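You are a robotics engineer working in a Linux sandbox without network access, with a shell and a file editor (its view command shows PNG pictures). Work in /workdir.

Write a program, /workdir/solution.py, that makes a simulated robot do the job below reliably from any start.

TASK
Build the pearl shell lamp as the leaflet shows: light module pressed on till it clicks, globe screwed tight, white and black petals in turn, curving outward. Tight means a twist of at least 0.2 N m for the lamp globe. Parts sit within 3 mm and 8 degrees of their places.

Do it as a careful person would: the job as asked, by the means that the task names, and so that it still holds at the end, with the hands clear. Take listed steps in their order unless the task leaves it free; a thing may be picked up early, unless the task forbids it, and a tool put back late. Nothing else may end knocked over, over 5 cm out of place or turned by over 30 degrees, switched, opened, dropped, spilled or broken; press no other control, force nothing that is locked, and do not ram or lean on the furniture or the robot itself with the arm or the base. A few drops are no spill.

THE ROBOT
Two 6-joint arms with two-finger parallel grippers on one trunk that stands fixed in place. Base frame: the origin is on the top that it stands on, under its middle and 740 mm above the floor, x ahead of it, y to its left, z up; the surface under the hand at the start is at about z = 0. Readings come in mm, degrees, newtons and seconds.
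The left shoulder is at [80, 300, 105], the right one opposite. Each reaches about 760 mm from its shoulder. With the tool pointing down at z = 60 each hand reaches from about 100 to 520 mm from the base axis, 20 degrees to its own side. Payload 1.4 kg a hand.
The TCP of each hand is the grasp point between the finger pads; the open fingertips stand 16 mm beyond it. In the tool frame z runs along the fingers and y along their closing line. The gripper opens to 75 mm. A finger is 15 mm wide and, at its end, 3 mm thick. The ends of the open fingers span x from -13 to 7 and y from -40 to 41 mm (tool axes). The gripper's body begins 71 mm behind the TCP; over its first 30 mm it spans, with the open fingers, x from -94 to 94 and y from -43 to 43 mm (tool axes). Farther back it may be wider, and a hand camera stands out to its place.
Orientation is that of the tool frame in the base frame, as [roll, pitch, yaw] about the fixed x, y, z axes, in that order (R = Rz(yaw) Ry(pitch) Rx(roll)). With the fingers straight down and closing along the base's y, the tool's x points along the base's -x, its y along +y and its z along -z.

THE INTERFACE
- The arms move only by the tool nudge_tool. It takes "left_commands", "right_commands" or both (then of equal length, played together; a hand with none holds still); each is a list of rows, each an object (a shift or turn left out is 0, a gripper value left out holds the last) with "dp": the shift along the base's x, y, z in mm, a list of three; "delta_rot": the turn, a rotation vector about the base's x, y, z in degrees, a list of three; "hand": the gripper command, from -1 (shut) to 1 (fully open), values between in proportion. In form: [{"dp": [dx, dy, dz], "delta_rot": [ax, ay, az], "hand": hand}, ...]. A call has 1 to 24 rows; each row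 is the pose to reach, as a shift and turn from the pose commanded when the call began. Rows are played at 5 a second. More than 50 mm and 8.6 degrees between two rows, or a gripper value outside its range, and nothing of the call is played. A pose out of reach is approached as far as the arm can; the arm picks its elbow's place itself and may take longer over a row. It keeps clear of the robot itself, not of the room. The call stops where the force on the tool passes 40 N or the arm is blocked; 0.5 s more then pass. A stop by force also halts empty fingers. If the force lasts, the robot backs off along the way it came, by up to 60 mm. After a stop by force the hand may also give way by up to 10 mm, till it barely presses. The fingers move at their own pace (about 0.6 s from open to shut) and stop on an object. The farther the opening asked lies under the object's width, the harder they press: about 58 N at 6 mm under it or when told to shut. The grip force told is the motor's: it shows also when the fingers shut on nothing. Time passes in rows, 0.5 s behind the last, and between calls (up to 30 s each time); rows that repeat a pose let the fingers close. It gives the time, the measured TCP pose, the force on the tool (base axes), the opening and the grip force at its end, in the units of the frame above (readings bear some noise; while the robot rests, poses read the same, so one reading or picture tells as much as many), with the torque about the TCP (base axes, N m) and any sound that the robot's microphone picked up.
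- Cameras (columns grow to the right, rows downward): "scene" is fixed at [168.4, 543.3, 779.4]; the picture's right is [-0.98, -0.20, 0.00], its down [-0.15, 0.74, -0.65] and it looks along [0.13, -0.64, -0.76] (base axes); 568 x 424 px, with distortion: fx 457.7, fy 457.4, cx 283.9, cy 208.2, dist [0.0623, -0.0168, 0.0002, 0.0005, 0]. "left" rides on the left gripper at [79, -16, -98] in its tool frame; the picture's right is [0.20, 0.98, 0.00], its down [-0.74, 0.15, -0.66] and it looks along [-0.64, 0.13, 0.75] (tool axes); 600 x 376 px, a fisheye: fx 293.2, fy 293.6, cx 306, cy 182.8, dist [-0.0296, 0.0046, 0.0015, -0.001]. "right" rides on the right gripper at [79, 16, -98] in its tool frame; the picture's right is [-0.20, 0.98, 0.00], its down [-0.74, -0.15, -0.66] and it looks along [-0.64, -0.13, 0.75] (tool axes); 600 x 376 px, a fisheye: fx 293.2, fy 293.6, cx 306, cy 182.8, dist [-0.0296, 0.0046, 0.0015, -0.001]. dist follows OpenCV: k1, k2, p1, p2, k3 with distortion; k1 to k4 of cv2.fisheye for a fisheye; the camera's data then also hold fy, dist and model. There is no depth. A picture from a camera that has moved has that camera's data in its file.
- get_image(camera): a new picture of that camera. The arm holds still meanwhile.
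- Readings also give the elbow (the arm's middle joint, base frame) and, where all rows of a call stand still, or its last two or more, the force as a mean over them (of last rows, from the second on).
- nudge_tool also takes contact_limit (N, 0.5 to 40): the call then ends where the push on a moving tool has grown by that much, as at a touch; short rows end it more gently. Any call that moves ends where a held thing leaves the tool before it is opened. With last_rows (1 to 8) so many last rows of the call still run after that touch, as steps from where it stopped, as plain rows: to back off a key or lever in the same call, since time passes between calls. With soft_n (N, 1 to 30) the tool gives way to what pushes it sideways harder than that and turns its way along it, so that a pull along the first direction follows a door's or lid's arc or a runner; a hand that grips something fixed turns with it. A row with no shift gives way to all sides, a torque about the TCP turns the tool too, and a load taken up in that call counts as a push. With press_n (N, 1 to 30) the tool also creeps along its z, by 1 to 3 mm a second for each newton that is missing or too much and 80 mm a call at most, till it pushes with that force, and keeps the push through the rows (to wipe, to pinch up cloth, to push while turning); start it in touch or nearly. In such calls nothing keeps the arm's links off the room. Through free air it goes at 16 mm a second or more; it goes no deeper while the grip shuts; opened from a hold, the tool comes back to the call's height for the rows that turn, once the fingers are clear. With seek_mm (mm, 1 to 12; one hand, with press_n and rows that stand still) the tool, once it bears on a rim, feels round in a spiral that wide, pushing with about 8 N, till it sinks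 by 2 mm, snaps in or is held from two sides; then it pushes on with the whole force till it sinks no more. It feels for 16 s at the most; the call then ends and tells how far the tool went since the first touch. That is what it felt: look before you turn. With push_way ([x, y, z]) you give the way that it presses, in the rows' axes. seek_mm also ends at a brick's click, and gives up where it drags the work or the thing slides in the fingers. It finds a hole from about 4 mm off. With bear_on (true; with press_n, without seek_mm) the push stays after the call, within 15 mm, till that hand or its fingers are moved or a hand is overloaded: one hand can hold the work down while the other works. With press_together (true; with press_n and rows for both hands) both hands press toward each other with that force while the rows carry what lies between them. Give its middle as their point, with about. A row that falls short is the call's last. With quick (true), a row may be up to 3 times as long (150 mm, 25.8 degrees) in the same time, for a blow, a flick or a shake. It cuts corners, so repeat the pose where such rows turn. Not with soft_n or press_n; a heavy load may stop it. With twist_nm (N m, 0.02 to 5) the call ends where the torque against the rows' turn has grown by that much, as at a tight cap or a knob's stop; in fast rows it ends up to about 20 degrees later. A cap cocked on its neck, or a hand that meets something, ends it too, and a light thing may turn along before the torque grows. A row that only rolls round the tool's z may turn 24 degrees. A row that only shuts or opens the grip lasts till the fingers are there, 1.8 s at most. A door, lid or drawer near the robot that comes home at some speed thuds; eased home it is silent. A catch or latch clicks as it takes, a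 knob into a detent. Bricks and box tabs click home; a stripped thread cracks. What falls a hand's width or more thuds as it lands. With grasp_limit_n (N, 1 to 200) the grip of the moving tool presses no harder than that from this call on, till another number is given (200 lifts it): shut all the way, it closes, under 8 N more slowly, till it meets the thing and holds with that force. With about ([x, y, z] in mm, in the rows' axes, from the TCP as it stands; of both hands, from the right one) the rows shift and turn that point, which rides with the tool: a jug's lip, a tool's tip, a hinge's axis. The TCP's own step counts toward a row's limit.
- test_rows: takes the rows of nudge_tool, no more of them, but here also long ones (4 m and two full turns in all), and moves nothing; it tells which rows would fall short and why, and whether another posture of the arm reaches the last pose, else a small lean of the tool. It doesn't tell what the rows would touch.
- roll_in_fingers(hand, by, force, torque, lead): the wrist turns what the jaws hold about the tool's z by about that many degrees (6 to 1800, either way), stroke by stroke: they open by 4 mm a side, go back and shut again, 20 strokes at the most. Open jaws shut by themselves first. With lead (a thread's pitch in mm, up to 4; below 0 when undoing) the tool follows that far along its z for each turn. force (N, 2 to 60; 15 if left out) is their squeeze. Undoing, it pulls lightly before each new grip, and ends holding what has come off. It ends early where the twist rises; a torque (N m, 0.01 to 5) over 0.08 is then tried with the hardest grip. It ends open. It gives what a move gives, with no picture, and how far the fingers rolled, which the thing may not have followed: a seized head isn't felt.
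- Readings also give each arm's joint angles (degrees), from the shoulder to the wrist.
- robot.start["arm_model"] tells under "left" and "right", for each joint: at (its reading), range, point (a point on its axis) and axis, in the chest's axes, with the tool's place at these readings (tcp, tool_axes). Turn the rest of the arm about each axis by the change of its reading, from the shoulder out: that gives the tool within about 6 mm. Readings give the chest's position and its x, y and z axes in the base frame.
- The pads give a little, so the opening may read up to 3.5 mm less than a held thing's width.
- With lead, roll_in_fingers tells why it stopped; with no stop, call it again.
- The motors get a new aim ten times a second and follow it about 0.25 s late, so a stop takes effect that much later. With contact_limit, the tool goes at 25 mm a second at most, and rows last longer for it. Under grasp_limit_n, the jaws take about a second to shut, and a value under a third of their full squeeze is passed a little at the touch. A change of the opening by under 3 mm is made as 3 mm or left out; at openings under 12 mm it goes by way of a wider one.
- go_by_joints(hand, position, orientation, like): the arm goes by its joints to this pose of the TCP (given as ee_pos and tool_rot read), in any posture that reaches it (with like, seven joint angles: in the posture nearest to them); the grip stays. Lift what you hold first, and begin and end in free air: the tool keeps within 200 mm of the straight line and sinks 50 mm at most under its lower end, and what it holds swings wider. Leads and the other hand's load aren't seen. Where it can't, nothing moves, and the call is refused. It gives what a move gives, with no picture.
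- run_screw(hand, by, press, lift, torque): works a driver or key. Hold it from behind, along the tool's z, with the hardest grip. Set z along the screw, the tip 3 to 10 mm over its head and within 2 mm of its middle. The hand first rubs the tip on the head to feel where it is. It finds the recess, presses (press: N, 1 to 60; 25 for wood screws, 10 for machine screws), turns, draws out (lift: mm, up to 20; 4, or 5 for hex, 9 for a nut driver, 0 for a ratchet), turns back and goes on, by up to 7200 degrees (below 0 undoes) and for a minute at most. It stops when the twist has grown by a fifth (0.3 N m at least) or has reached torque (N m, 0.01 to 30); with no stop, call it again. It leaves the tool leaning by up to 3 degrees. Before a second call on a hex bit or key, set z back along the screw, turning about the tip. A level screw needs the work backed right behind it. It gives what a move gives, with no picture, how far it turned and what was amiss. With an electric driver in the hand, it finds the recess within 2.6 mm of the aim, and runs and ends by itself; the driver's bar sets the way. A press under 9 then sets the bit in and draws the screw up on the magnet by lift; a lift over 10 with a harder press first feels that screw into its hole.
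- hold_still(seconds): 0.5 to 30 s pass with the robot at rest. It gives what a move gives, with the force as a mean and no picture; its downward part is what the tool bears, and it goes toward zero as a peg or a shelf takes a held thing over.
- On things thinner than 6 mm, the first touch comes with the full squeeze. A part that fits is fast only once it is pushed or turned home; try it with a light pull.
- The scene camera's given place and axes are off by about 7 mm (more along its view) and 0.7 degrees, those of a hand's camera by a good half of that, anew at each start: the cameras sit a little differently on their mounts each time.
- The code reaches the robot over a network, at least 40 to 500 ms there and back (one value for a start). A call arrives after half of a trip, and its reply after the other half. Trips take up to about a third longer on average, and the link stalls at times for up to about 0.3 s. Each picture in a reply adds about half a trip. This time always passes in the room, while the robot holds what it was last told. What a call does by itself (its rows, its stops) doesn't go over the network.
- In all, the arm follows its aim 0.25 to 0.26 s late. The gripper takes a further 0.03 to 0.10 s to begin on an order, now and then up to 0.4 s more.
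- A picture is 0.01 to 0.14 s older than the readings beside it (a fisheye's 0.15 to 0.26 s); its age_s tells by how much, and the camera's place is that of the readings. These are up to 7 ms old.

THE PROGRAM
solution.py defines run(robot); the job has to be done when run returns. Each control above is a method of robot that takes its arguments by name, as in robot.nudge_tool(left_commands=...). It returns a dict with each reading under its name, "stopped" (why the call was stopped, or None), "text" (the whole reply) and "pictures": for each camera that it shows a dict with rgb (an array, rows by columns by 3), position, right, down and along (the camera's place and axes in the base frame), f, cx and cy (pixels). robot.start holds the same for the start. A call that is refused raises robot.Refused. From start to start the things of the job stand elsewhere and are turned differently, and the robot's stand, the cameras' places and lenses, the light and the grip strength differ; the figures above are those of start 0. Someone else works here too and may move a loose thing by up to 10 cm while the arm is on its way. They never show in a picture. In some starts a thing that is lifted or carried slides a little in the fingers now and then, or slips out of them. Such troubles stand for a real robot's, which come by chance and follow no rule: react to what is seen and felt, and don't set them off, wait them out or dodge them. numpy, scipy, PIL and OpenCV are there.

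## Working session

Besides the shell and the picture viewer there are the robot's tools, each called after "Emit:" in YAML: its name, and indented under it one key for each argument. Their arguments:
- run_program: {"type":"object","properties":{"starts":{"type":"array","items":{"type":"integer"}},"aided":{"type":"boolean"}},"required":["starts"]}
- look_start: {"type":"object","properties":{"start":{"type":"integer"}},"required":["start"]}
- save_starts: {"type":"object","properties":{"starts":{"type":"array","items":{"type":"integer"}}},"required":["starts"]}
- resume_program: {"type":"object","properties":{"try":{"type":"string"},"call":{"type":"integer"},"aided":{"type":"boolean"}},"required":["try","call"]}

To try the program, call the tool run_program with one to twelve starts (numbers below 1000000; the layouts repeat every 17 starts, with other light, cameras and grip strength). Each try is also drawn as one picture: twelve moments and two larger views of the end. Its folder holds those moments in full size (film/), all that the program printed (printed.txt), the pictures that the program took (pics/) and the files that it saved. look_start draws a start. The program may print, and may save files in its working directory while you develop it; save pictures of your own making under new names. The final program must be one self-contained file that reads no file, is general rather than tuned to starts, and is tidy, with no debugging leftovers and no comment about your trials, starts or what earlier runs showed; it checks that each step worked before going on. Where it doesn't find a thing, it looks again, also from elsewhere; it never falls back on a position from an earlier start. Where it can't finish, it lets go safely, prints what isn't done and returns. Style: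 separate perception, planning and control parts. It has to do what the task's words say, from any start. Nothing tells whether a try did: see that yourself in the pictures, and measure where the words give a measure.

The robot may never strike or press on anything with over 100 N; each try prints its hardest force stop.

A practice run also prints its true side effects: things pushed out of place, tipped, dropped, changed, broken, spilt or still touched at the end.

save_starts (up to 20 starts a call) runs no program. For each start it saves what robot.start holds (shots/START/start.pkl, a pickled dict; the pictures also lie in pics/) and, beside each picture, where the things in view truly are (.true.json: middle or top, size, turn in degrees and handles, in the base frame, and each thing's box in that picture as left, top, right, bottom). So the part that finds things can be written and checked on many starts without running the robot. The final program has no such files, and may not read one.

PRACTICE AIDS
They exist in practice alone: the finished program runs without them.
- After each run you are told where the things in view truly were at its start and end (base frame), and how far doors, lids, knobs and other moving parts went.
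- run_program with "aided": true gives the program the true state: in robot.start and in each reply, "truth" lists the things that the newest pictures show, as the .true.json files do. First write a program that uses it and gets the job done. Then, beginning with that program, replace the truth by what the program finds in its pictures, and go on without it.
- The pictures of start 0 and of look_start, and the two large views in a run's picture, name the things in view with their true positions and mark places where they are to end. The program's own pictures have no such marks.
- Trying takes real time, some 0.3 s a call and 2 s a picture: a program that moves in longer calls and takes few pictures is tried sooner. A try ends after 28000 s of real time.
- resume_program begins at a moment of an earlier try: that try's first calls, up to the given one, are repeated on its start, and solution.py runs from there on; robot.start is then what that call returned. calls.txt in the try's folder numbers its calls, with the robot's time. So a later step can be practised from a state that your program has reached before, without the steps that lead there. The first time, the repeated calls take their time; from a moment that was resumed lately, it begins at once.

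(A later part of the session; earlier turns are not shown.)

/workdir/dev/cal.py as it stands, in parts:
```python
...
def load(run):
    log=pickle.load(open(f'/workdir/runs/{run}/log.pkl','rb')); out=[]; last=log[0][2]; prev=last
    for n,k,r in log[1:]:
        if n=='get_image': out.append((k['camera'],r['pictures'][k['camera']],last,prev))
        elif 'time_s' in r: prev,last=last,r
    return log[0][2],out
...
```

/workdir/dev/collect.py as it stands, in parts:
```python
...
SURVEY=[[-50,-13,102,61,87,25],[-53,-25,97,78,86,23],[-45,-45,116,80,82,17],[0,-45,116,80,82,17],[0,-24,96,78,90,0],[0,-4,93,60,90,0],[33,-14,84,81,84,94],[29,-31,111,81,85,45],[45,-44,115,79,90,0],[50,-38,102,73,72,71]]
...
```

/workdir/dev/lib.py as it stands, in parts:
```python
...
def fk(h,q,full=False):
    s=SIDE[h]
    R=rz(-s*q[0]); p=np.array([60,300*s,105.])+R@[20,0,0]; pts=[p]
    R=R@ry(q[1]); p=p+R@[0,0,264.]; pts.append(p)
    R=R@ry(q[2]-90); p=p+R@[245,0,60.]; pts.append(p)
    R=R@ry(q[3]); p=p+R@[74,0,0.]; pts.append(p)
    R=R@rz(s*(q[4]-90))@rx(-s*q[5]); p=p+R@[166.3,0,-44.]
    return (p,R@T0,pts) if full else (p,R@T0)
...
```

Emit:
run_program:
  starts: [102,103,104,105,106,107,108,109,110,111,112,113]
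  aided: true

```text
start 102: the program ran to its end; ended at 284 s after 172 calls; force stops 0; side effects: none; picture: runs/037_start102/film.png
truly, at the start (base frame, mm): lamp base middle [367.0, -104.0, 31.0], turned 72.0 degrees; lamp battery middle [443.0, 154.0, 20.0], turned 60.0 degrees; white shell petal middle [363.0, 251.0, 10.0], turned -106.0 degrees; white shell petal middle [109.0, -126.0, 10.0], turned -64.0 degrees; white shell petal middle [218.0, -172.0, 10.0], turned 132.0 degrees; black shell petal middle [319.0, -391.0, 10.0], turned -175.0 degrees; black shell petal middle [340.0, -273.0, 16.0], turned 16.0 degrees; black shell petal middle [311.0, -527.0, 2.0], turned -172.0 degrees; light module middle [174.0, -485.0, 12.0], turned 45.0 degrees; lamp globe middle [180.0, -343.0, 29.0], turned 123.0 degrees; leaflet middle [657.0, -65.0, 133.0], turned -95.0 degrees; polished half shell middle [670.0, -550.0, 6.0], turned -90.0 degrees
truly, at the end (base frame, mm): lamp base middle [367.0, -104.0, 31.0], turned 72.0 degrees; lamp battery middle [443.0, 154.0, 20.0], turned 60.0 degrees; white shell petal middle [363.0, 251.0, 10.0], turned -106.0 degrees; white shell petal middle [109.0, -126.0, 10.0], turned -64.0 degrees; white shell petal middle [218.0, -172.0, 10.0], turned 132.0 degrees; black shell petal middle [319.0, -391.0, 10.0], turned -175.0 degrees; black shell petal middle [340.0, -273.0, 16.0], turned 16.0 degrees; black shell petal middle [311.0, -527.0, 2.0], turned -172.0 degrees; light module middle [174.0, -485.0, 12.0], turned 45.0 degrees; lamp globe middle [180.0, -343.0, 29.0], turned 123.0 degrees

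start 103: the program ran to its end; ended at 275 s after 167 calls; force stops 0; side effects: none; picture: runs/037_start103/film.png
truly, at the start (base frame, mm): lamp base middle [391.0, 34.0, 31.0], turned 66.0 degrees; lamp battery middle [220.0, 117.0, 20.0], turned 58.0 degrees; white shell petal middle [269.0, 226.0, 10.0], turned 16.0 degrees; white shell petal middle [462.0, 335.0, 10.0], turned -58.0 degrees; white shell petal middle [501.0, 446.0, 10.0], turned 68.0 degrees; black shell petal middle [468.0, -419.0, 10.0], turned 88.0 degrees; black shell petal middle [284.0, -151.0, 10.0], turned 49.0 degrees; black shell petal middle [166.0, -182.0, 10.0], turned -102.0 degrees; light module middle [510.0, -221.0, 12.0], turned -123.0 degrees; lamp globe middle [105.0, 77.0, 29.0], turned -58.0 degrees; polished half shell middle [670.0, -350.0, 6.0], turned -90.0 degrees; leaflet middle [644.0, 93.0, 133.0], turned -85.0 degrees; polished half shell middle [610.0, -500.0, 6.0], turned -20.0 degrees
truly, at the end (base frame, mm): lamp base middle [391.0, 34.0, 31.0], turned 66.0 degrees; lamp battery middle [220.0, 117.0, 20.0], turned 58.0 degrees; white shell petal middle [269.0, 226.0, 10.0], turned 16.0 degrees; white shell petal middle [462.0, 335.0, 10.0], turned -58.0 degrees; white shell petal middle [501.0, 446.0, 10.0], turned 68.0 degrees; black shell petal middle [468.0, -419.0, 10.0], turned 88.0 degrees; black shell petal middle [284.0, -151.0, 10.0], turned 49.0 degrees; black shell petal middle [166.0, -182.0, 10.0], turned -102.0 degrees; light module middle [510.0, -221.0, 12.0], turned -123.0 degrees; lamp globe middle [105.0, 77.0, 29.0], turned -58.0 degrees; polished half shell middle [610.0, -500.0, 6.0], turned -20.0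 degrees

start 104: the program ran to its end; ended at 334 s after 176 calls; force stops 1, the hardest at 40 N; side effects: none; picture: runs/037_start104/film.png
truly, at the start (base frame, mm): lamp base middle [170.0, -78.0, 31.0], turned 109.0 degrees; lamp battery middle [288.0, 86.0, 20.0], turned -152.0 degrees; white shell petal middle [157.0, 103.0, 10.0], turned -142.0 degrees; white shell petal middle [420.0, 133.0, 15.0], turned -103.0 degrees; white shell petal middle [431.0, 244.0, 10.0], turned -157.0 degrees; black shell petal middle [363.0, -466.0, 16.0], turned 180.0 degrees; black shell petal middle [213.0, -324.0, 10.0], turned 155.0 degrees; black shell petal middle [482.0, -205.0, 10.0], turned 71.0 degrees; light module middle [411.0, -174.0, 12.0], turned 37.0 degrees; lamp globe middle [341.0, -69.0, 29.0], turned 88.0 degrees; leaflet middle [597.0, 82.0, 133.0], turned -86.0 degrees; polished half shell middle [670.0, -450.0, 6.0], turned -90.0 degrees; polished half shell middle [610.0, -600.0, 6.0], turned -20.0 degrees
truly, at the end (base frame, mm): lamp base middle [170.0, -78.0, 31.0], turned 109.0 degrees; lamp battery middle [288.0, 86.0, 20.0], turned -152.0 degrees; white shell petal middle [157.0, 103.0, 10.0], turned -142.0 degrees; white shell petal middle [420.0, 133.0, 15.0], turned -103.0 degrees; white shell petal middle [431.0, 244.0, 10.0], turned -157.0 degrees; black shell petal middle [363.0, -466.0, 16.0], turned 180.0 degrees; black shell petal middle [213.0, -324.0, 10.0], turned 155.0 degrees; black shell petal middle [482.0, -205.0, 10.0], turned 71.0 degrees; light module middle [411.0, -174.0, 12.0], turned 37.0 degrees; lamp globe middle [341.0, -69.0, 29.0], turned 88.0 degrees
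stopped: stopped in row 7 (right hand): the force on the tool passed its limit at 40 N (the readings are from after the stop); the commanded pose is now the measured one

start 105: the program ran to its end; ended at 228 s after 157 calls; force stops 0; side effects: none; picture: runs/037_start105/film.png
truly, at the start (base frame, mm): lamp base middle [376.0, -18.0, 31.0], turned 4.0 degrees; lamp battery middle [275.0, 309.0, 20.0], turned -56.0 degrees; white shell petal middle [173.0, 113.0, 10.0], turned 23.0 degrees; white shell petal middle [325.0, 158.0, 10.0], turned 136.0 degrees; white shell petal middle [448.0, 161.0, 10.0], turned -171.0 degrees; black shell petal middle [547.0, -194.0, 10.0], turned -87.0 degrees; black shell petal middle [208.0, -101.0, 10.0], turned -85.0 degrees; black shell petal middle [93.0, -99.0, 10.0], turned 96.0 degrees; light module middle [565.0, -113.0, 12.0], turned -103.0 degrees; lamp globe middle [241.0, -251.0, 29.0], turned -159.0 degrees; leaflet middle [634.0, 198.0, 133.0], turned -83.0 degrees; polished half shell middle [670.0, -350.0, 6.0], turned -90.0 degrees; polished half shell middle [610.0, -500.0, 6.0], turned -20.0 degrees
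truly, at the end (base frame, mm): lamp base middle [376.0, -18.0, 31.0], turned 4.0 degrees; lamp battery middle [275.0, 309.0, 20.0], turned -56.0 degrees; white shell petal middle [173.0, 113.0, 10.0], turned 23.0 degrees; white shell petal middle [325.0, 158.0, 10.0], turned 136.0 degrees; white shell petal middle [448.0, 161.0, 10.0], turned -171.0 degrees; black shell petal middle [547.0, -194.0, 10.0], turned -87.0 degrees; black shell petal middle [93.0, -99.0, 10.0], turned 96.0 degrees; light module middle [565.0, -113.0, 12.0], turned -103.0 degrees; lamp globe middle [241.0, -251.0, 29.0], turned -159.0 degrees; leaflet middle [634.0, 198.0, 133.0], turned -83.0 degrees

start 106: the program ran to its end; ended at 250 s after 178 calls; force stops 0; side effects: none; picture: runs/037_start106/film.png
truly, at the start (base frame, mm): lamp base middle [219.0, 35.0, 31.0], turned -147.0 degrees; lamp battery middle [149.0, -132.0, 20.0], turned -44.0 degrees; white shell petal middle [410.0, 43.0, 10.0], turned -35.0 degrees; white shell petal middle [449.0, 167.0, 10.0], turned 162.0 degrees; white shell petal middle [246.0, 231.0, 10.0], turned -136.0 degrees; black shell petal middle [169.0, -312.0, 10.0], turned 80.0 degrees; black shell petal middle [501.0, -415.0, 10.0], turned 6.0 degrees; black shell petal middle [414.0, -318.0, 16.0], turned -97.0 degrees; light module middle [427.0, -249.0, 12.0], turned -85.0 degrees; lamp globe middle [416.0, -69.0, 29.0], turned 8.0 degrees; leaflet middle [616.0, -19.0, 133.0], turned -89.0 degrees; polished half shell middle [670.0, -500.0, 6.0], turned -90.0 degrees; polished half shell middle [610.0, -650.0, 6.0], turned -20.0 degrees
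truly, at the end (base frame, mm): lamp base middle [219.0, 35.0, 31.0], turned -147.0 degrees; lamp battery middle [149.0, -132.0, 20.0], turned -44.0 degrees; white shell petal middle [410.0, 43.0, 10.0], turned -35.0 degrees; white shell petal middle [449.0, 167.0, 10.0], turned 162.0 degrees; white shell petal middle [246.0, 231.0, 10.0], turned -136.0 degrees; black shell petal middle [169.0, -312.0, 10.0], turned 80.0 degrees; black shell petal middle [501.0, -415.0, 10.0], turned 6.0 degrees; black shell petal middle [414.0, -318.0, 16.0], turned -97.0 degrees; light module middle [427.0, -249.0, 12.0], turned -85.0 degrees; lamp globe middle [416.0, -69.0, 29.0], turned 8.0 degrees

start 107: the program ran to its end; ended at 290 s after 176 calls; force stops 0; side effects: none; picture: runs/037_start107/film.png
truly, at the start (base frame, mm): lamp base middle [395.0, 28.0, 31.0], turned 164.0 degrees; lamp battery middle [205.0, -175.0, 20.0], turned 8.0 degrees; white shell petal middle [110.0, 117.0, 10.0], turned 10.0 degrees; white shell petal middle [449.0, 348.0, 10.0], turned 13.0 degrees; white shell petal middle [267.0, 262.0, 10.0], turned -133.0 degrees; black shell petal middle [115.0, -77.0, 10.0], turned -102.0 degrees; black shell petal middle [216.0, -21.0, 10.0], turned -32.0 degrees; black shell petal middle [494.0, -252.0, 10.0], turned 79.0 degrees; light module middle [139.0, 56.0, 12.0], turned 95.0 degrees; lamp globe middle [318.0, -346.0, 29.0], turned -73.0 degrees; polished half shell middle [670.0, -350.0, 6.0], turned -90.0 degrees; leaflet middle [664.0, 128.0, 133.0], turned -90.0 degrees; polished half shell middle [610.0, -500.0, 6.0], turned -20.0 degrees
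truly, at the end (base frame, mm): lamp base middle [395.0, 28.0, 31.0], turned 164.0 degrees; lamp battery middle [205.0, -175.0, 20.0], turned 8.0 degrees; white shell petal middle [110.0, 117.0, 10.0], turned 10.0 degrees; white shell petal middle [449.0, 348.0, 10.0], turned 13.0 degrees; white shell petal middle [267.0, 262.0, 10.0], turned -133.0 degrees; black shell petal middle [115.0, -77.0, 10.0], turned -102.0 degrees; black shell petal middle [216.0, -21.0, 10.0], turned -32.0 degrees; black shell petal middle [494.0, -252.0, 10.0], turned 79.0 degrees; light module middle [139.0, 56.0, 12.0], turned 95.0 degrees; lamp globe middle [318.0, -346.0, 29.0], turned -73.0 degrees; polished half shell middle [610.0, -500.0, 6.0], turned -20.0 degrees

start 108: the program ran to its end; ended at 311 s after 187 calls; force stops 0; side effects: none; picture: runs/037_start108/film.png
truly, at the start (base frame, mm): lamp base middle [417.0, 17.0, 31.0], turned -11.0 degrees; lamp battery middle [496.0, 235.0, 20.0], turned -177.0 degrees; white shell petal middle [272.0, 51.0, 10.0], turned 145.0 degrees; white shell petal middle [280.0, 396.0, 10.0], turned 78.0 degrees; white shell petal middle [115.0, -17.0, 10.0], turned -120.0 degrees; black shell petal middle [351.0, -267.0, 16.0], turned 96.0 degrees; black shell petal middle [313.0, -446.0, 10.0], turned 14.0 degrees; black shell petal middle [296.0, -278.0, 10.0], turned -48.0 degrees; light module middle [72.0, -132.0, 12.0], turned 130.0 degrees; lamp globe middle [231.0, -76.0, 29.0], turned 98.0 degrees; leaflet middle [650.0, 80.0, 133.0], turned -95.0 degrees; polished half shell middle [670.0, -450.0, 6.0], turned -90.0 degrees; polished half shell middle [610.0, -600.0, 6.0], turned -20.0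 degrees
truly, at the end (base frame, mm): lamp base middle [417.0, 17.0, 31.0], turned -11.0 degrees; lamp battery middle [496.0, 235.0, 20.0], turned -177.0 degrees; white shell petal middle [280.0, 396.0, 10.0], turned 78.0 degrees; black shell petal middle [351.0, -267.0, 16.0], turned 96.0 degrees; black shell petal middle [313.0, -446.0, 10.0], turned 14.0 degrees; black shell petal middle [296.0, -278.0, 10.0], turned -48.0 degrees; light module middle [72.0, -132.0, 12.0], turned 130.0 degrees; lamp globe middle [231.0, -76.0, 29.0], turned 98.0 degrees

start 109: the program ran to its end; ended at 290 s after 174 calls; force stops 0; side effects: none; picture: runs/037_start109/film.png
truly, at the start (base frame, mm): lamp base middle [160.0, 23.0, 31.0], turned -81.0 degrees; lamp battery middle [504.0, -32.0, 20.0], turned 177.0 degrees; white shell petal middle [466.0, 162.0, 10.0], turned 104.0 degrees; white shell petal middle [462.0, 302.0, 10.0], turned 4.0 degrees; white shell petal middle [337.0, -2.0, 10.0], turned 28.0 degrees; black shell petal middle [322.0, -127.0, 10.0], turned -170.0 degrees; black shell petal middle [433.0, -186.0, 10.0], turned -121.0 degrees; black shell petal middle [515.0, -443.0, 10.0], turned 92.0 degrees; light module middle [321.0, 120.0, 12.0], turned -67.0 degrees; lamp globe middle [479.0, 51.0, 29.0], turned 112.0 degrees; leaflet middle [658.0, 116.0, 133.0], turned -86.0 degrees; polished half shell middle [670.0, -400.0, 6.0], turned -90.0 degrees; polished half shell middle [610.0, -550.0, 6.0], turned -20.0 degrees
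truly, at the end (base frame, mm): lamp base middle [160.0, 23.0, 31.0], turned -81.0 degrees; lamp battery middle [504.0, -32.0, 20.0], turned 177.0 degrees; white shell petal middle [466.0, 162.0, 10.0], turned 104.0 degrees; white shell petal middle [462.0, 302.0, 10.0], turned 4.0 degrees; white shell petal middle [337.0, -2.0, 10.0], turned 28.0 degrees; black shell petal middle [322.0, -127.0, 10.0], turned -170.0 degrees; black shell petal middle [433.0, -186.0, 10.0], turned -121.0 degrees; black shell petal middle [515.0, -443.0, 10.0], turned 92.0 degrees; light module middle [321.0, 120.0, 12.0], turned -67.0 degrees; lamp globe middle [479.0, 51.0, 29.0], turned 112.0 degrees

start 110: the program ran to its end; ended at 311 s after 205 calls; force stops 0; side effects: none; picture: runs/037_start110/film.png
truly, at the start (base frame, mm): lamp base middle [390.0, 248.0, 31.0], turned 105.0 degrees; lamp battery middle [147.0, 341.0, 20.0], turned 97.0 degrees; white shell petal middle [182.0, 490.0, 10.0], turned -16.0 degrees; white shell petal middle [352.0, 467.0, 16.0], turned -73.0 degrees; white shell petal middle [326.0, 391.0, 10.0], turned -93.0 degrees; black shell petal middle [480.0, -91.0, 10.0], turned -46.0 degrees; black shell petal middle [453.0, 40.0, 10.0], turned 47.0 degrees; black shell petal middle [255.0, -27.0, 10.0], turned -33.0 degrees; light module middle [77.0, 84.0, 12.0], turned 75.0 degrees; lamp globe middle [191.0, 158.0, 29.0], turned -133.0 degrees; leaflet middle [616.0, 333.0, 133.0], turned -89.0 degrees; polished half shell middle [610.0, -300.0, 6.0], turned -20.0 degrees; polished half shell middle [670.0, -150.0, 6.0], turned -90.0 degrees
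truly, at the end (base frame, mm): lamp base middle [390.0, 248.0, 31.0], turned 105.0 degrees; lamp battery middle [147.0, 341.0, 20.0], turned 97.0 degrees; white shell petal middle [182.0, 490.0, 10.0], turned -16.0 degrees; white shell petal middle [352.0, 467.0, 16.0], turned -73.0 degrees; white shell petal middle [326.0, 391.0, 10.0], turned -93.0 degrees; black shell petal middle [480.0, -91.0, 10.0], turned -46.0 degrees; black shell petal middle [453.0, 40.0, 10.0], turned 47.0 degrees; black shell petal middle [255.0, -27.0, 10.0], turned -33.0 degrees; light module middle [77.0, 84.0, 12.0], turned 75.0 degrees; lamp globe middle [191.0, 158.0, 29.0], turned -133.0 degrees; leaflet middle [616.0, 333.0, 133.0], turned -89.0 degrees; polished half shell middle [610.0, -300.0, 6.0], turned -20.0 degrees; chipped propeller middle [456.0, -734.0, 26.0], turned -90.0 degrees

start 111: the program ran to its end; ended at 268 s after 185 calls; force stops 0; side effects: none; picture: runs/037_start111/film.png
truly, at the start (base frame, mm): lamp base middle [379.0, 136.0, 31.0], turned 166.0 degrees; lamp battery middle [180.0, -17.0, 20.0], turned -173.0 degrees; white shell petal middle [297.0, 377.0, 10.0], turned -23.0 degrees; white shell petal middle [405.0, 559.0, 10.0], turned 109.0 degrees; white shell petal middle [164.0, 97.0, 10.0], turned 79.0 degrees; black shell petal middle [298.0, -55.0, 2.0], turned 157.0 degrees; black shell petal middle [366.0, -303.0, 10.0], turned -91.0 degrees; black shell petal middle [473.0, -88.0, 10.0], turned -4.0 degrees; light module middle [466.0, 316.0, 12.0], turned -121.0 degrees; lamp globe middle [238.0, -136.0, 29.0], turned 158.0 degrees; leaflet middle [636.0, 368.0, 133.0], turned -83.0 degrees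; polished half shell middle [610.0, -400.0, 6.0], turned -20.0 degrees; polished half shell middle [670.0, -250.0, 6.0], turned -90.0 degrees
truly, at the end (base frame, mm): lamp base middle [379.0, 136.0, 31.0], turned 166.0 degrees; white shell petal middle [297.0, 377.0, 10.0], turned -23.0 degrees; white shell petal middle [405.0, 559.0, 10.0], turned 109.0 degrees; black shell petal middle [298.0, -55.0, 2.0], turned 157.0 degrees; black shell petal middle [366.0, -303.0, 10.0], turned -91.0 degrees; black shell petal middle [473.0, -88.0, 10.0], turned -4.0 degrees; light module middle [466.0, 316.0, 12.0], turned -121.0 degrees; lamp globe middle [238.0, -136.0, 29.0], turned 158.0 degrees; leaflet middle [636.0, 368.0, 133.0], turned -83.0 degrees; polished half shell middle [610.0, -400.0, 6.0], turned -20.0 degrees

start 112: the program ran to its end; ended at 291 s after 182 calls; force stops 0; side effects: none; picture: runs/037_start112/film.png
truly, at the start (base frame, mm): lamp base middle [328.0, -203.0, 31.0], turned -44.0 degrees; lamp battery middle [257.0, 53.0, 20.0], turned -17.0 degrees; white shell petal middle [159.0, -10.0, 10.0], turned 96.0 degrees; white shell petal middle [466.0, 45.0, 10.0], turned -125.0 degrees; white shell petal middle [126.0, -189.0, 10.0], turned 172.0 degrees; black shell petal middle [247.0, -626.0, 10.0], turned -33.0 degrees; black shell petal middle [485.0, -548.0, 10.0], turned 172.0 degrees; black shell petal middle [285.0, -497.0, 10.0], turned 157.0 degrees; light module middle [425.0, -379.0, 12.0], turned -98.0 degrees; lamp globe middle [124.0, -497.0, 29.0], turned -174.0 degrees; leaflet middle [632.0, -185.0, 133.0], turned -90.0 degrees
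truly, at the end (base frame, mm): lamp base middle [328.0, -203.0, 31.0], turned -44.0 degrees; lamp battery middle [231.0, -23.0, 20.0], turned -19.0 degrees; white shell petal middle [159.0, -10.0, 10.0], turned 96.0 degrees; white shell petal middle [466.0, 45.0, 10.0], turned -125.0 degrees; white shell petal middle [126.0, -189.0, 10.0], turned 172.0 degrees; black shell petal middle [247.0, -626.0, 10.0], turned -33.0 degrees; black shell petal middle [485.0, -548.0, 10.0], turned 172.0 degrees; black shell petal middle [285.0, -497.0, 10.0], turned 157.0 degrees; light module middle [425.0, -379.0, 12.0], turned -98.0 degrees; lamp globe middle [124.0, -497.0, 29.0], turned -174.0 degrees; polished half shell middle [610.0, -800.0, 6.0], turned -20.0 degrees; polished half shell middle [670.0, -650.0, 6.0], turned -90.0 degrees

start 113: the program ran to its end; ended at 230 s after 188 calls; force stops 0; side effects: none; picture: runs/037_start113/film.png
truly, at the start (base frame, mm): lamp base middle [190.0, 104.0, 31.0], turned 73.0 degrees; lamp battery middle [287.0, 531.0, 20.0], turned -104.0 degrees; white shell petal middle [247.0, 336.0, 10.0], turned 151.0 degrees; white shell petal middle [144.0, 367.0, 10.0], turned 174.0 degrees; white shell petal middle [386.0, 194.0, 10.0], turned 12.0 degrees; black shell petal middle [223.0, -112.0, 10.0], turned -176.0 degrees; black shell petal middle [428.0, -178.0, 10.0], turned -13.0 degrees; black shell petal middle [312.0, -147.0, 10.0], turned 43.0 degrees; light module middle [427.0, 304.0, 12.0], turned 167.0 degrees; lamp globe middle [491.0, 52.0, 29.0], turned -3.0 degrees; leaflet middle [610.0, 394.0, 133.0], turned -102.0 degrees; polished half shell middle [610.0, -300.0, 6.0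], turned -20.0 degrees; polished half shell middle [670.0, -150.0, 6.0], turned -90.0 degrees
truly, at the end (base frame, mm): lamp base middle [190.0, 104.0, 31.0], turned 73.0 degrees; lamp battery middle [287.0, 531.0, 20.0], turned -104.0 degrees; white shell petal middle [247.0, 336.0, 10.0], turned 151.0 degrees; white shell petal middle [144.0, 367.0, 10.0], turned 174.0 degrees; white shell petal middle [386.0, 194.0, 10.0], turned 12.0 degrees; black shell petal middle [223.0, -112.0, 10.0], turned -176.0 degrees; black shell petal middle [428.0, -178.0, 10.0], turned -13.0 degrees; black shell petal middle [312.0, -147.0, 10.0], turned 43.0 degrees; light module middle [427.0, 304.0, 12.0], turned 167.0 degrees; lamp globe middle [491.0, 52.0, 29.0], turned -3.0 degrees; polished half shell middle [610.0, -300.0, 6.0], turned -20.0 degrees
```

```bash
cd /workdir; for d in runs/037*; do echo $d $(ls $d/pics/*.png | wc -l) $(stat -c %y $d/data.pkl | cut -c12-19) $(cat $d/printed.txt | head -2 | cut -c1-150); done
```

```text
runs/037_start102 51 17:42:52
runs/037_start103 51 17:42:55
runs/037_start104 51 17:43:42 stopped: stopped in row 7 (right hand): the force on the tool passed its limit at 40 N (the readings are from after the stop); the commanded pose is n
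runs/037_start105 47 17:42:17
runs/037_start106 51 17:42:03
runs/037_start107 51 17:42:50
runs/037_start108 51 17:43:26
runs/037_start109 51 17:42:54
runs/037_start110 55 17:42:55
runs/037_start111 53 17:42:41
runs/037_start112 53 17:42:36
runs/037_start113 55 17:42:03
```

```bash
cd /workdir
grep -v -E "nudge_tool$|get_image$" runs/037_start104/calls.txt | head; ls runs/037_start104/pics | head -8 | tr '\n' ' '; ls runs/037_start104/film; cd dev; python - <<'EOF'
from lib import *
np.set_printoptions(precision=0,suppress=True,linewidth=200)
d=pickle.load(open('/workdir/runs/037_start104/data.pkl','rb'))
for i,r in enumerate(d['rec']):
    if r['h']=='right' and i>18: print(i,r['tag'][:12],r['cmd'],(r['q']-r['cmd']).round(1).tolist(),fk('right',r['q'])[0])
EOF
```

```text
000_left.json 000_left.png 000_right.json 000_right.png 000_scene.json 000_scene.png 003_left.json 003_left.png 00_0s.png
01_19s.png
02_42s.png
03_58s.png
04_81s.png
05_100s.png
06_130s.png
07_154s.png
08_193s.png
09_228s.png
10_288s.png
11_334s.png
19 survey [ 50. -38. 102.  73.  72.  71.] [1.0, -0.4, 0.8, 0.2, 1.1, 0.3] [111. -97. 299.]
33 base [  75.  -29.  123.   71.   90. -102.] [0.3, 0.1, -0.2, -0.4, 0.3, 0.7] [ 155. -104.  151.]
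34 base [ 14. -44. 145.  65.  35. -96.] [0.1, -0.2, -0.1, 0.6, 0.8, -0.2] [ 171. -160.  106.]
35 base [ 33. -35. 124.  68.  68.  17.] [-10.5, -5.3, 12.3, -2.5, -19.3, -64.8] [ 158. -168.  120.]
36 base [139. -14. 140.  76. 150.  48.] [4.7, -9.8, -0.7, -12.8, -32.6, -67.2] [  14. -158.   77.]
37 base [ 86. -17. 119.  67. 122.  61.] [7.9, -26.9, 20.7, -23.1, -25.4, -62.4] [ 64. -92. 119.]
38 black shell  [-22.  21.  85.  72.  92. -35.] [15.0, -13.1, 17.5, 15.7, -26.3, -50.0] [ 293. -302.  109.]
39 black shell  [-37.  -9. 120.  47.  88.  71.] [25.9, -30.3, 19.2, 0.4, -20.6, -80.6] [ 260. -282.  110.]
40 black shell  [ 67.  12. 105.  86.  83. -71.] [-0.0, 0.0, -0.1, 0.0, -0.1, 0.1] [ 163. -112.   87.]
41 black shell  [-23. -25. 128.  74.  90.  54.] [1.6, -0.7, -0.2, 0.3, 1.3, 1.3] [ 209. -323.  106.]
42 black shell  [  14.    3.  112.   41.   83. -107.] [0.5, -0.5, 0.2, 0.4, 0.0, 1.1] [ 442. -224.  102.]
43 black shell  [16. 40. 55. 78. 95. -5.] [0.5, -1.0, 1.5, -1.3, -0.2, 0.3] [ 470. -196.  105.]
44 light module [ 27.  20.  86.  74.  90. -99.] [0.1, -0.1, 0.0, 0.4, -0.3, 0.9] [ 406. -171.  104.]
45 light module [ 17.  11.  98.  64.  95. 101.] [1.1, 0.0, -0.5, 1.1, 0.5, 1.1] [ 395. -167.  105.]
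46 lamp globe [ 41. -19. 131.  34.  83. -74.] [0.3, -0.3, 0.2, 0.2, -0.0, 1.0] [ 305. -113.  108.]
47 lamp globe [32. 22. 79. 78. 91. 75.] [0.8, 0.1, -0.7, 0.1, 0.4, 0.6] [342. -67. 120.]
```

```bash
cd /workdir; ls; ls src dev; cat build.sh
```

```text
build.sh
dev
pics
runs
shots
solution.py
src
start0
view
dev:
__pycache__
cal.py
cal2.py
cal3.py
cal4.py
cal5.py
cal_30.pkl
cal_49.pkl
collect.py
cover.py
exp_insert.py
feas.py
fing.py
hull.py
hullplan.pkl
kin.py
lamp.py
lib.py
mkcal.py
mont.py
o.sh
petal.npy
petfit.py
planhull.py
play.py
prof.py
sheet.py
stiff.py
stiff2.py
stiff3.py
t1.py

src:
10_geometry.py
15_shapes.py
#!/bin/bash
cat /workdir/src/*.py > /workdir/dev/lamp.py
```

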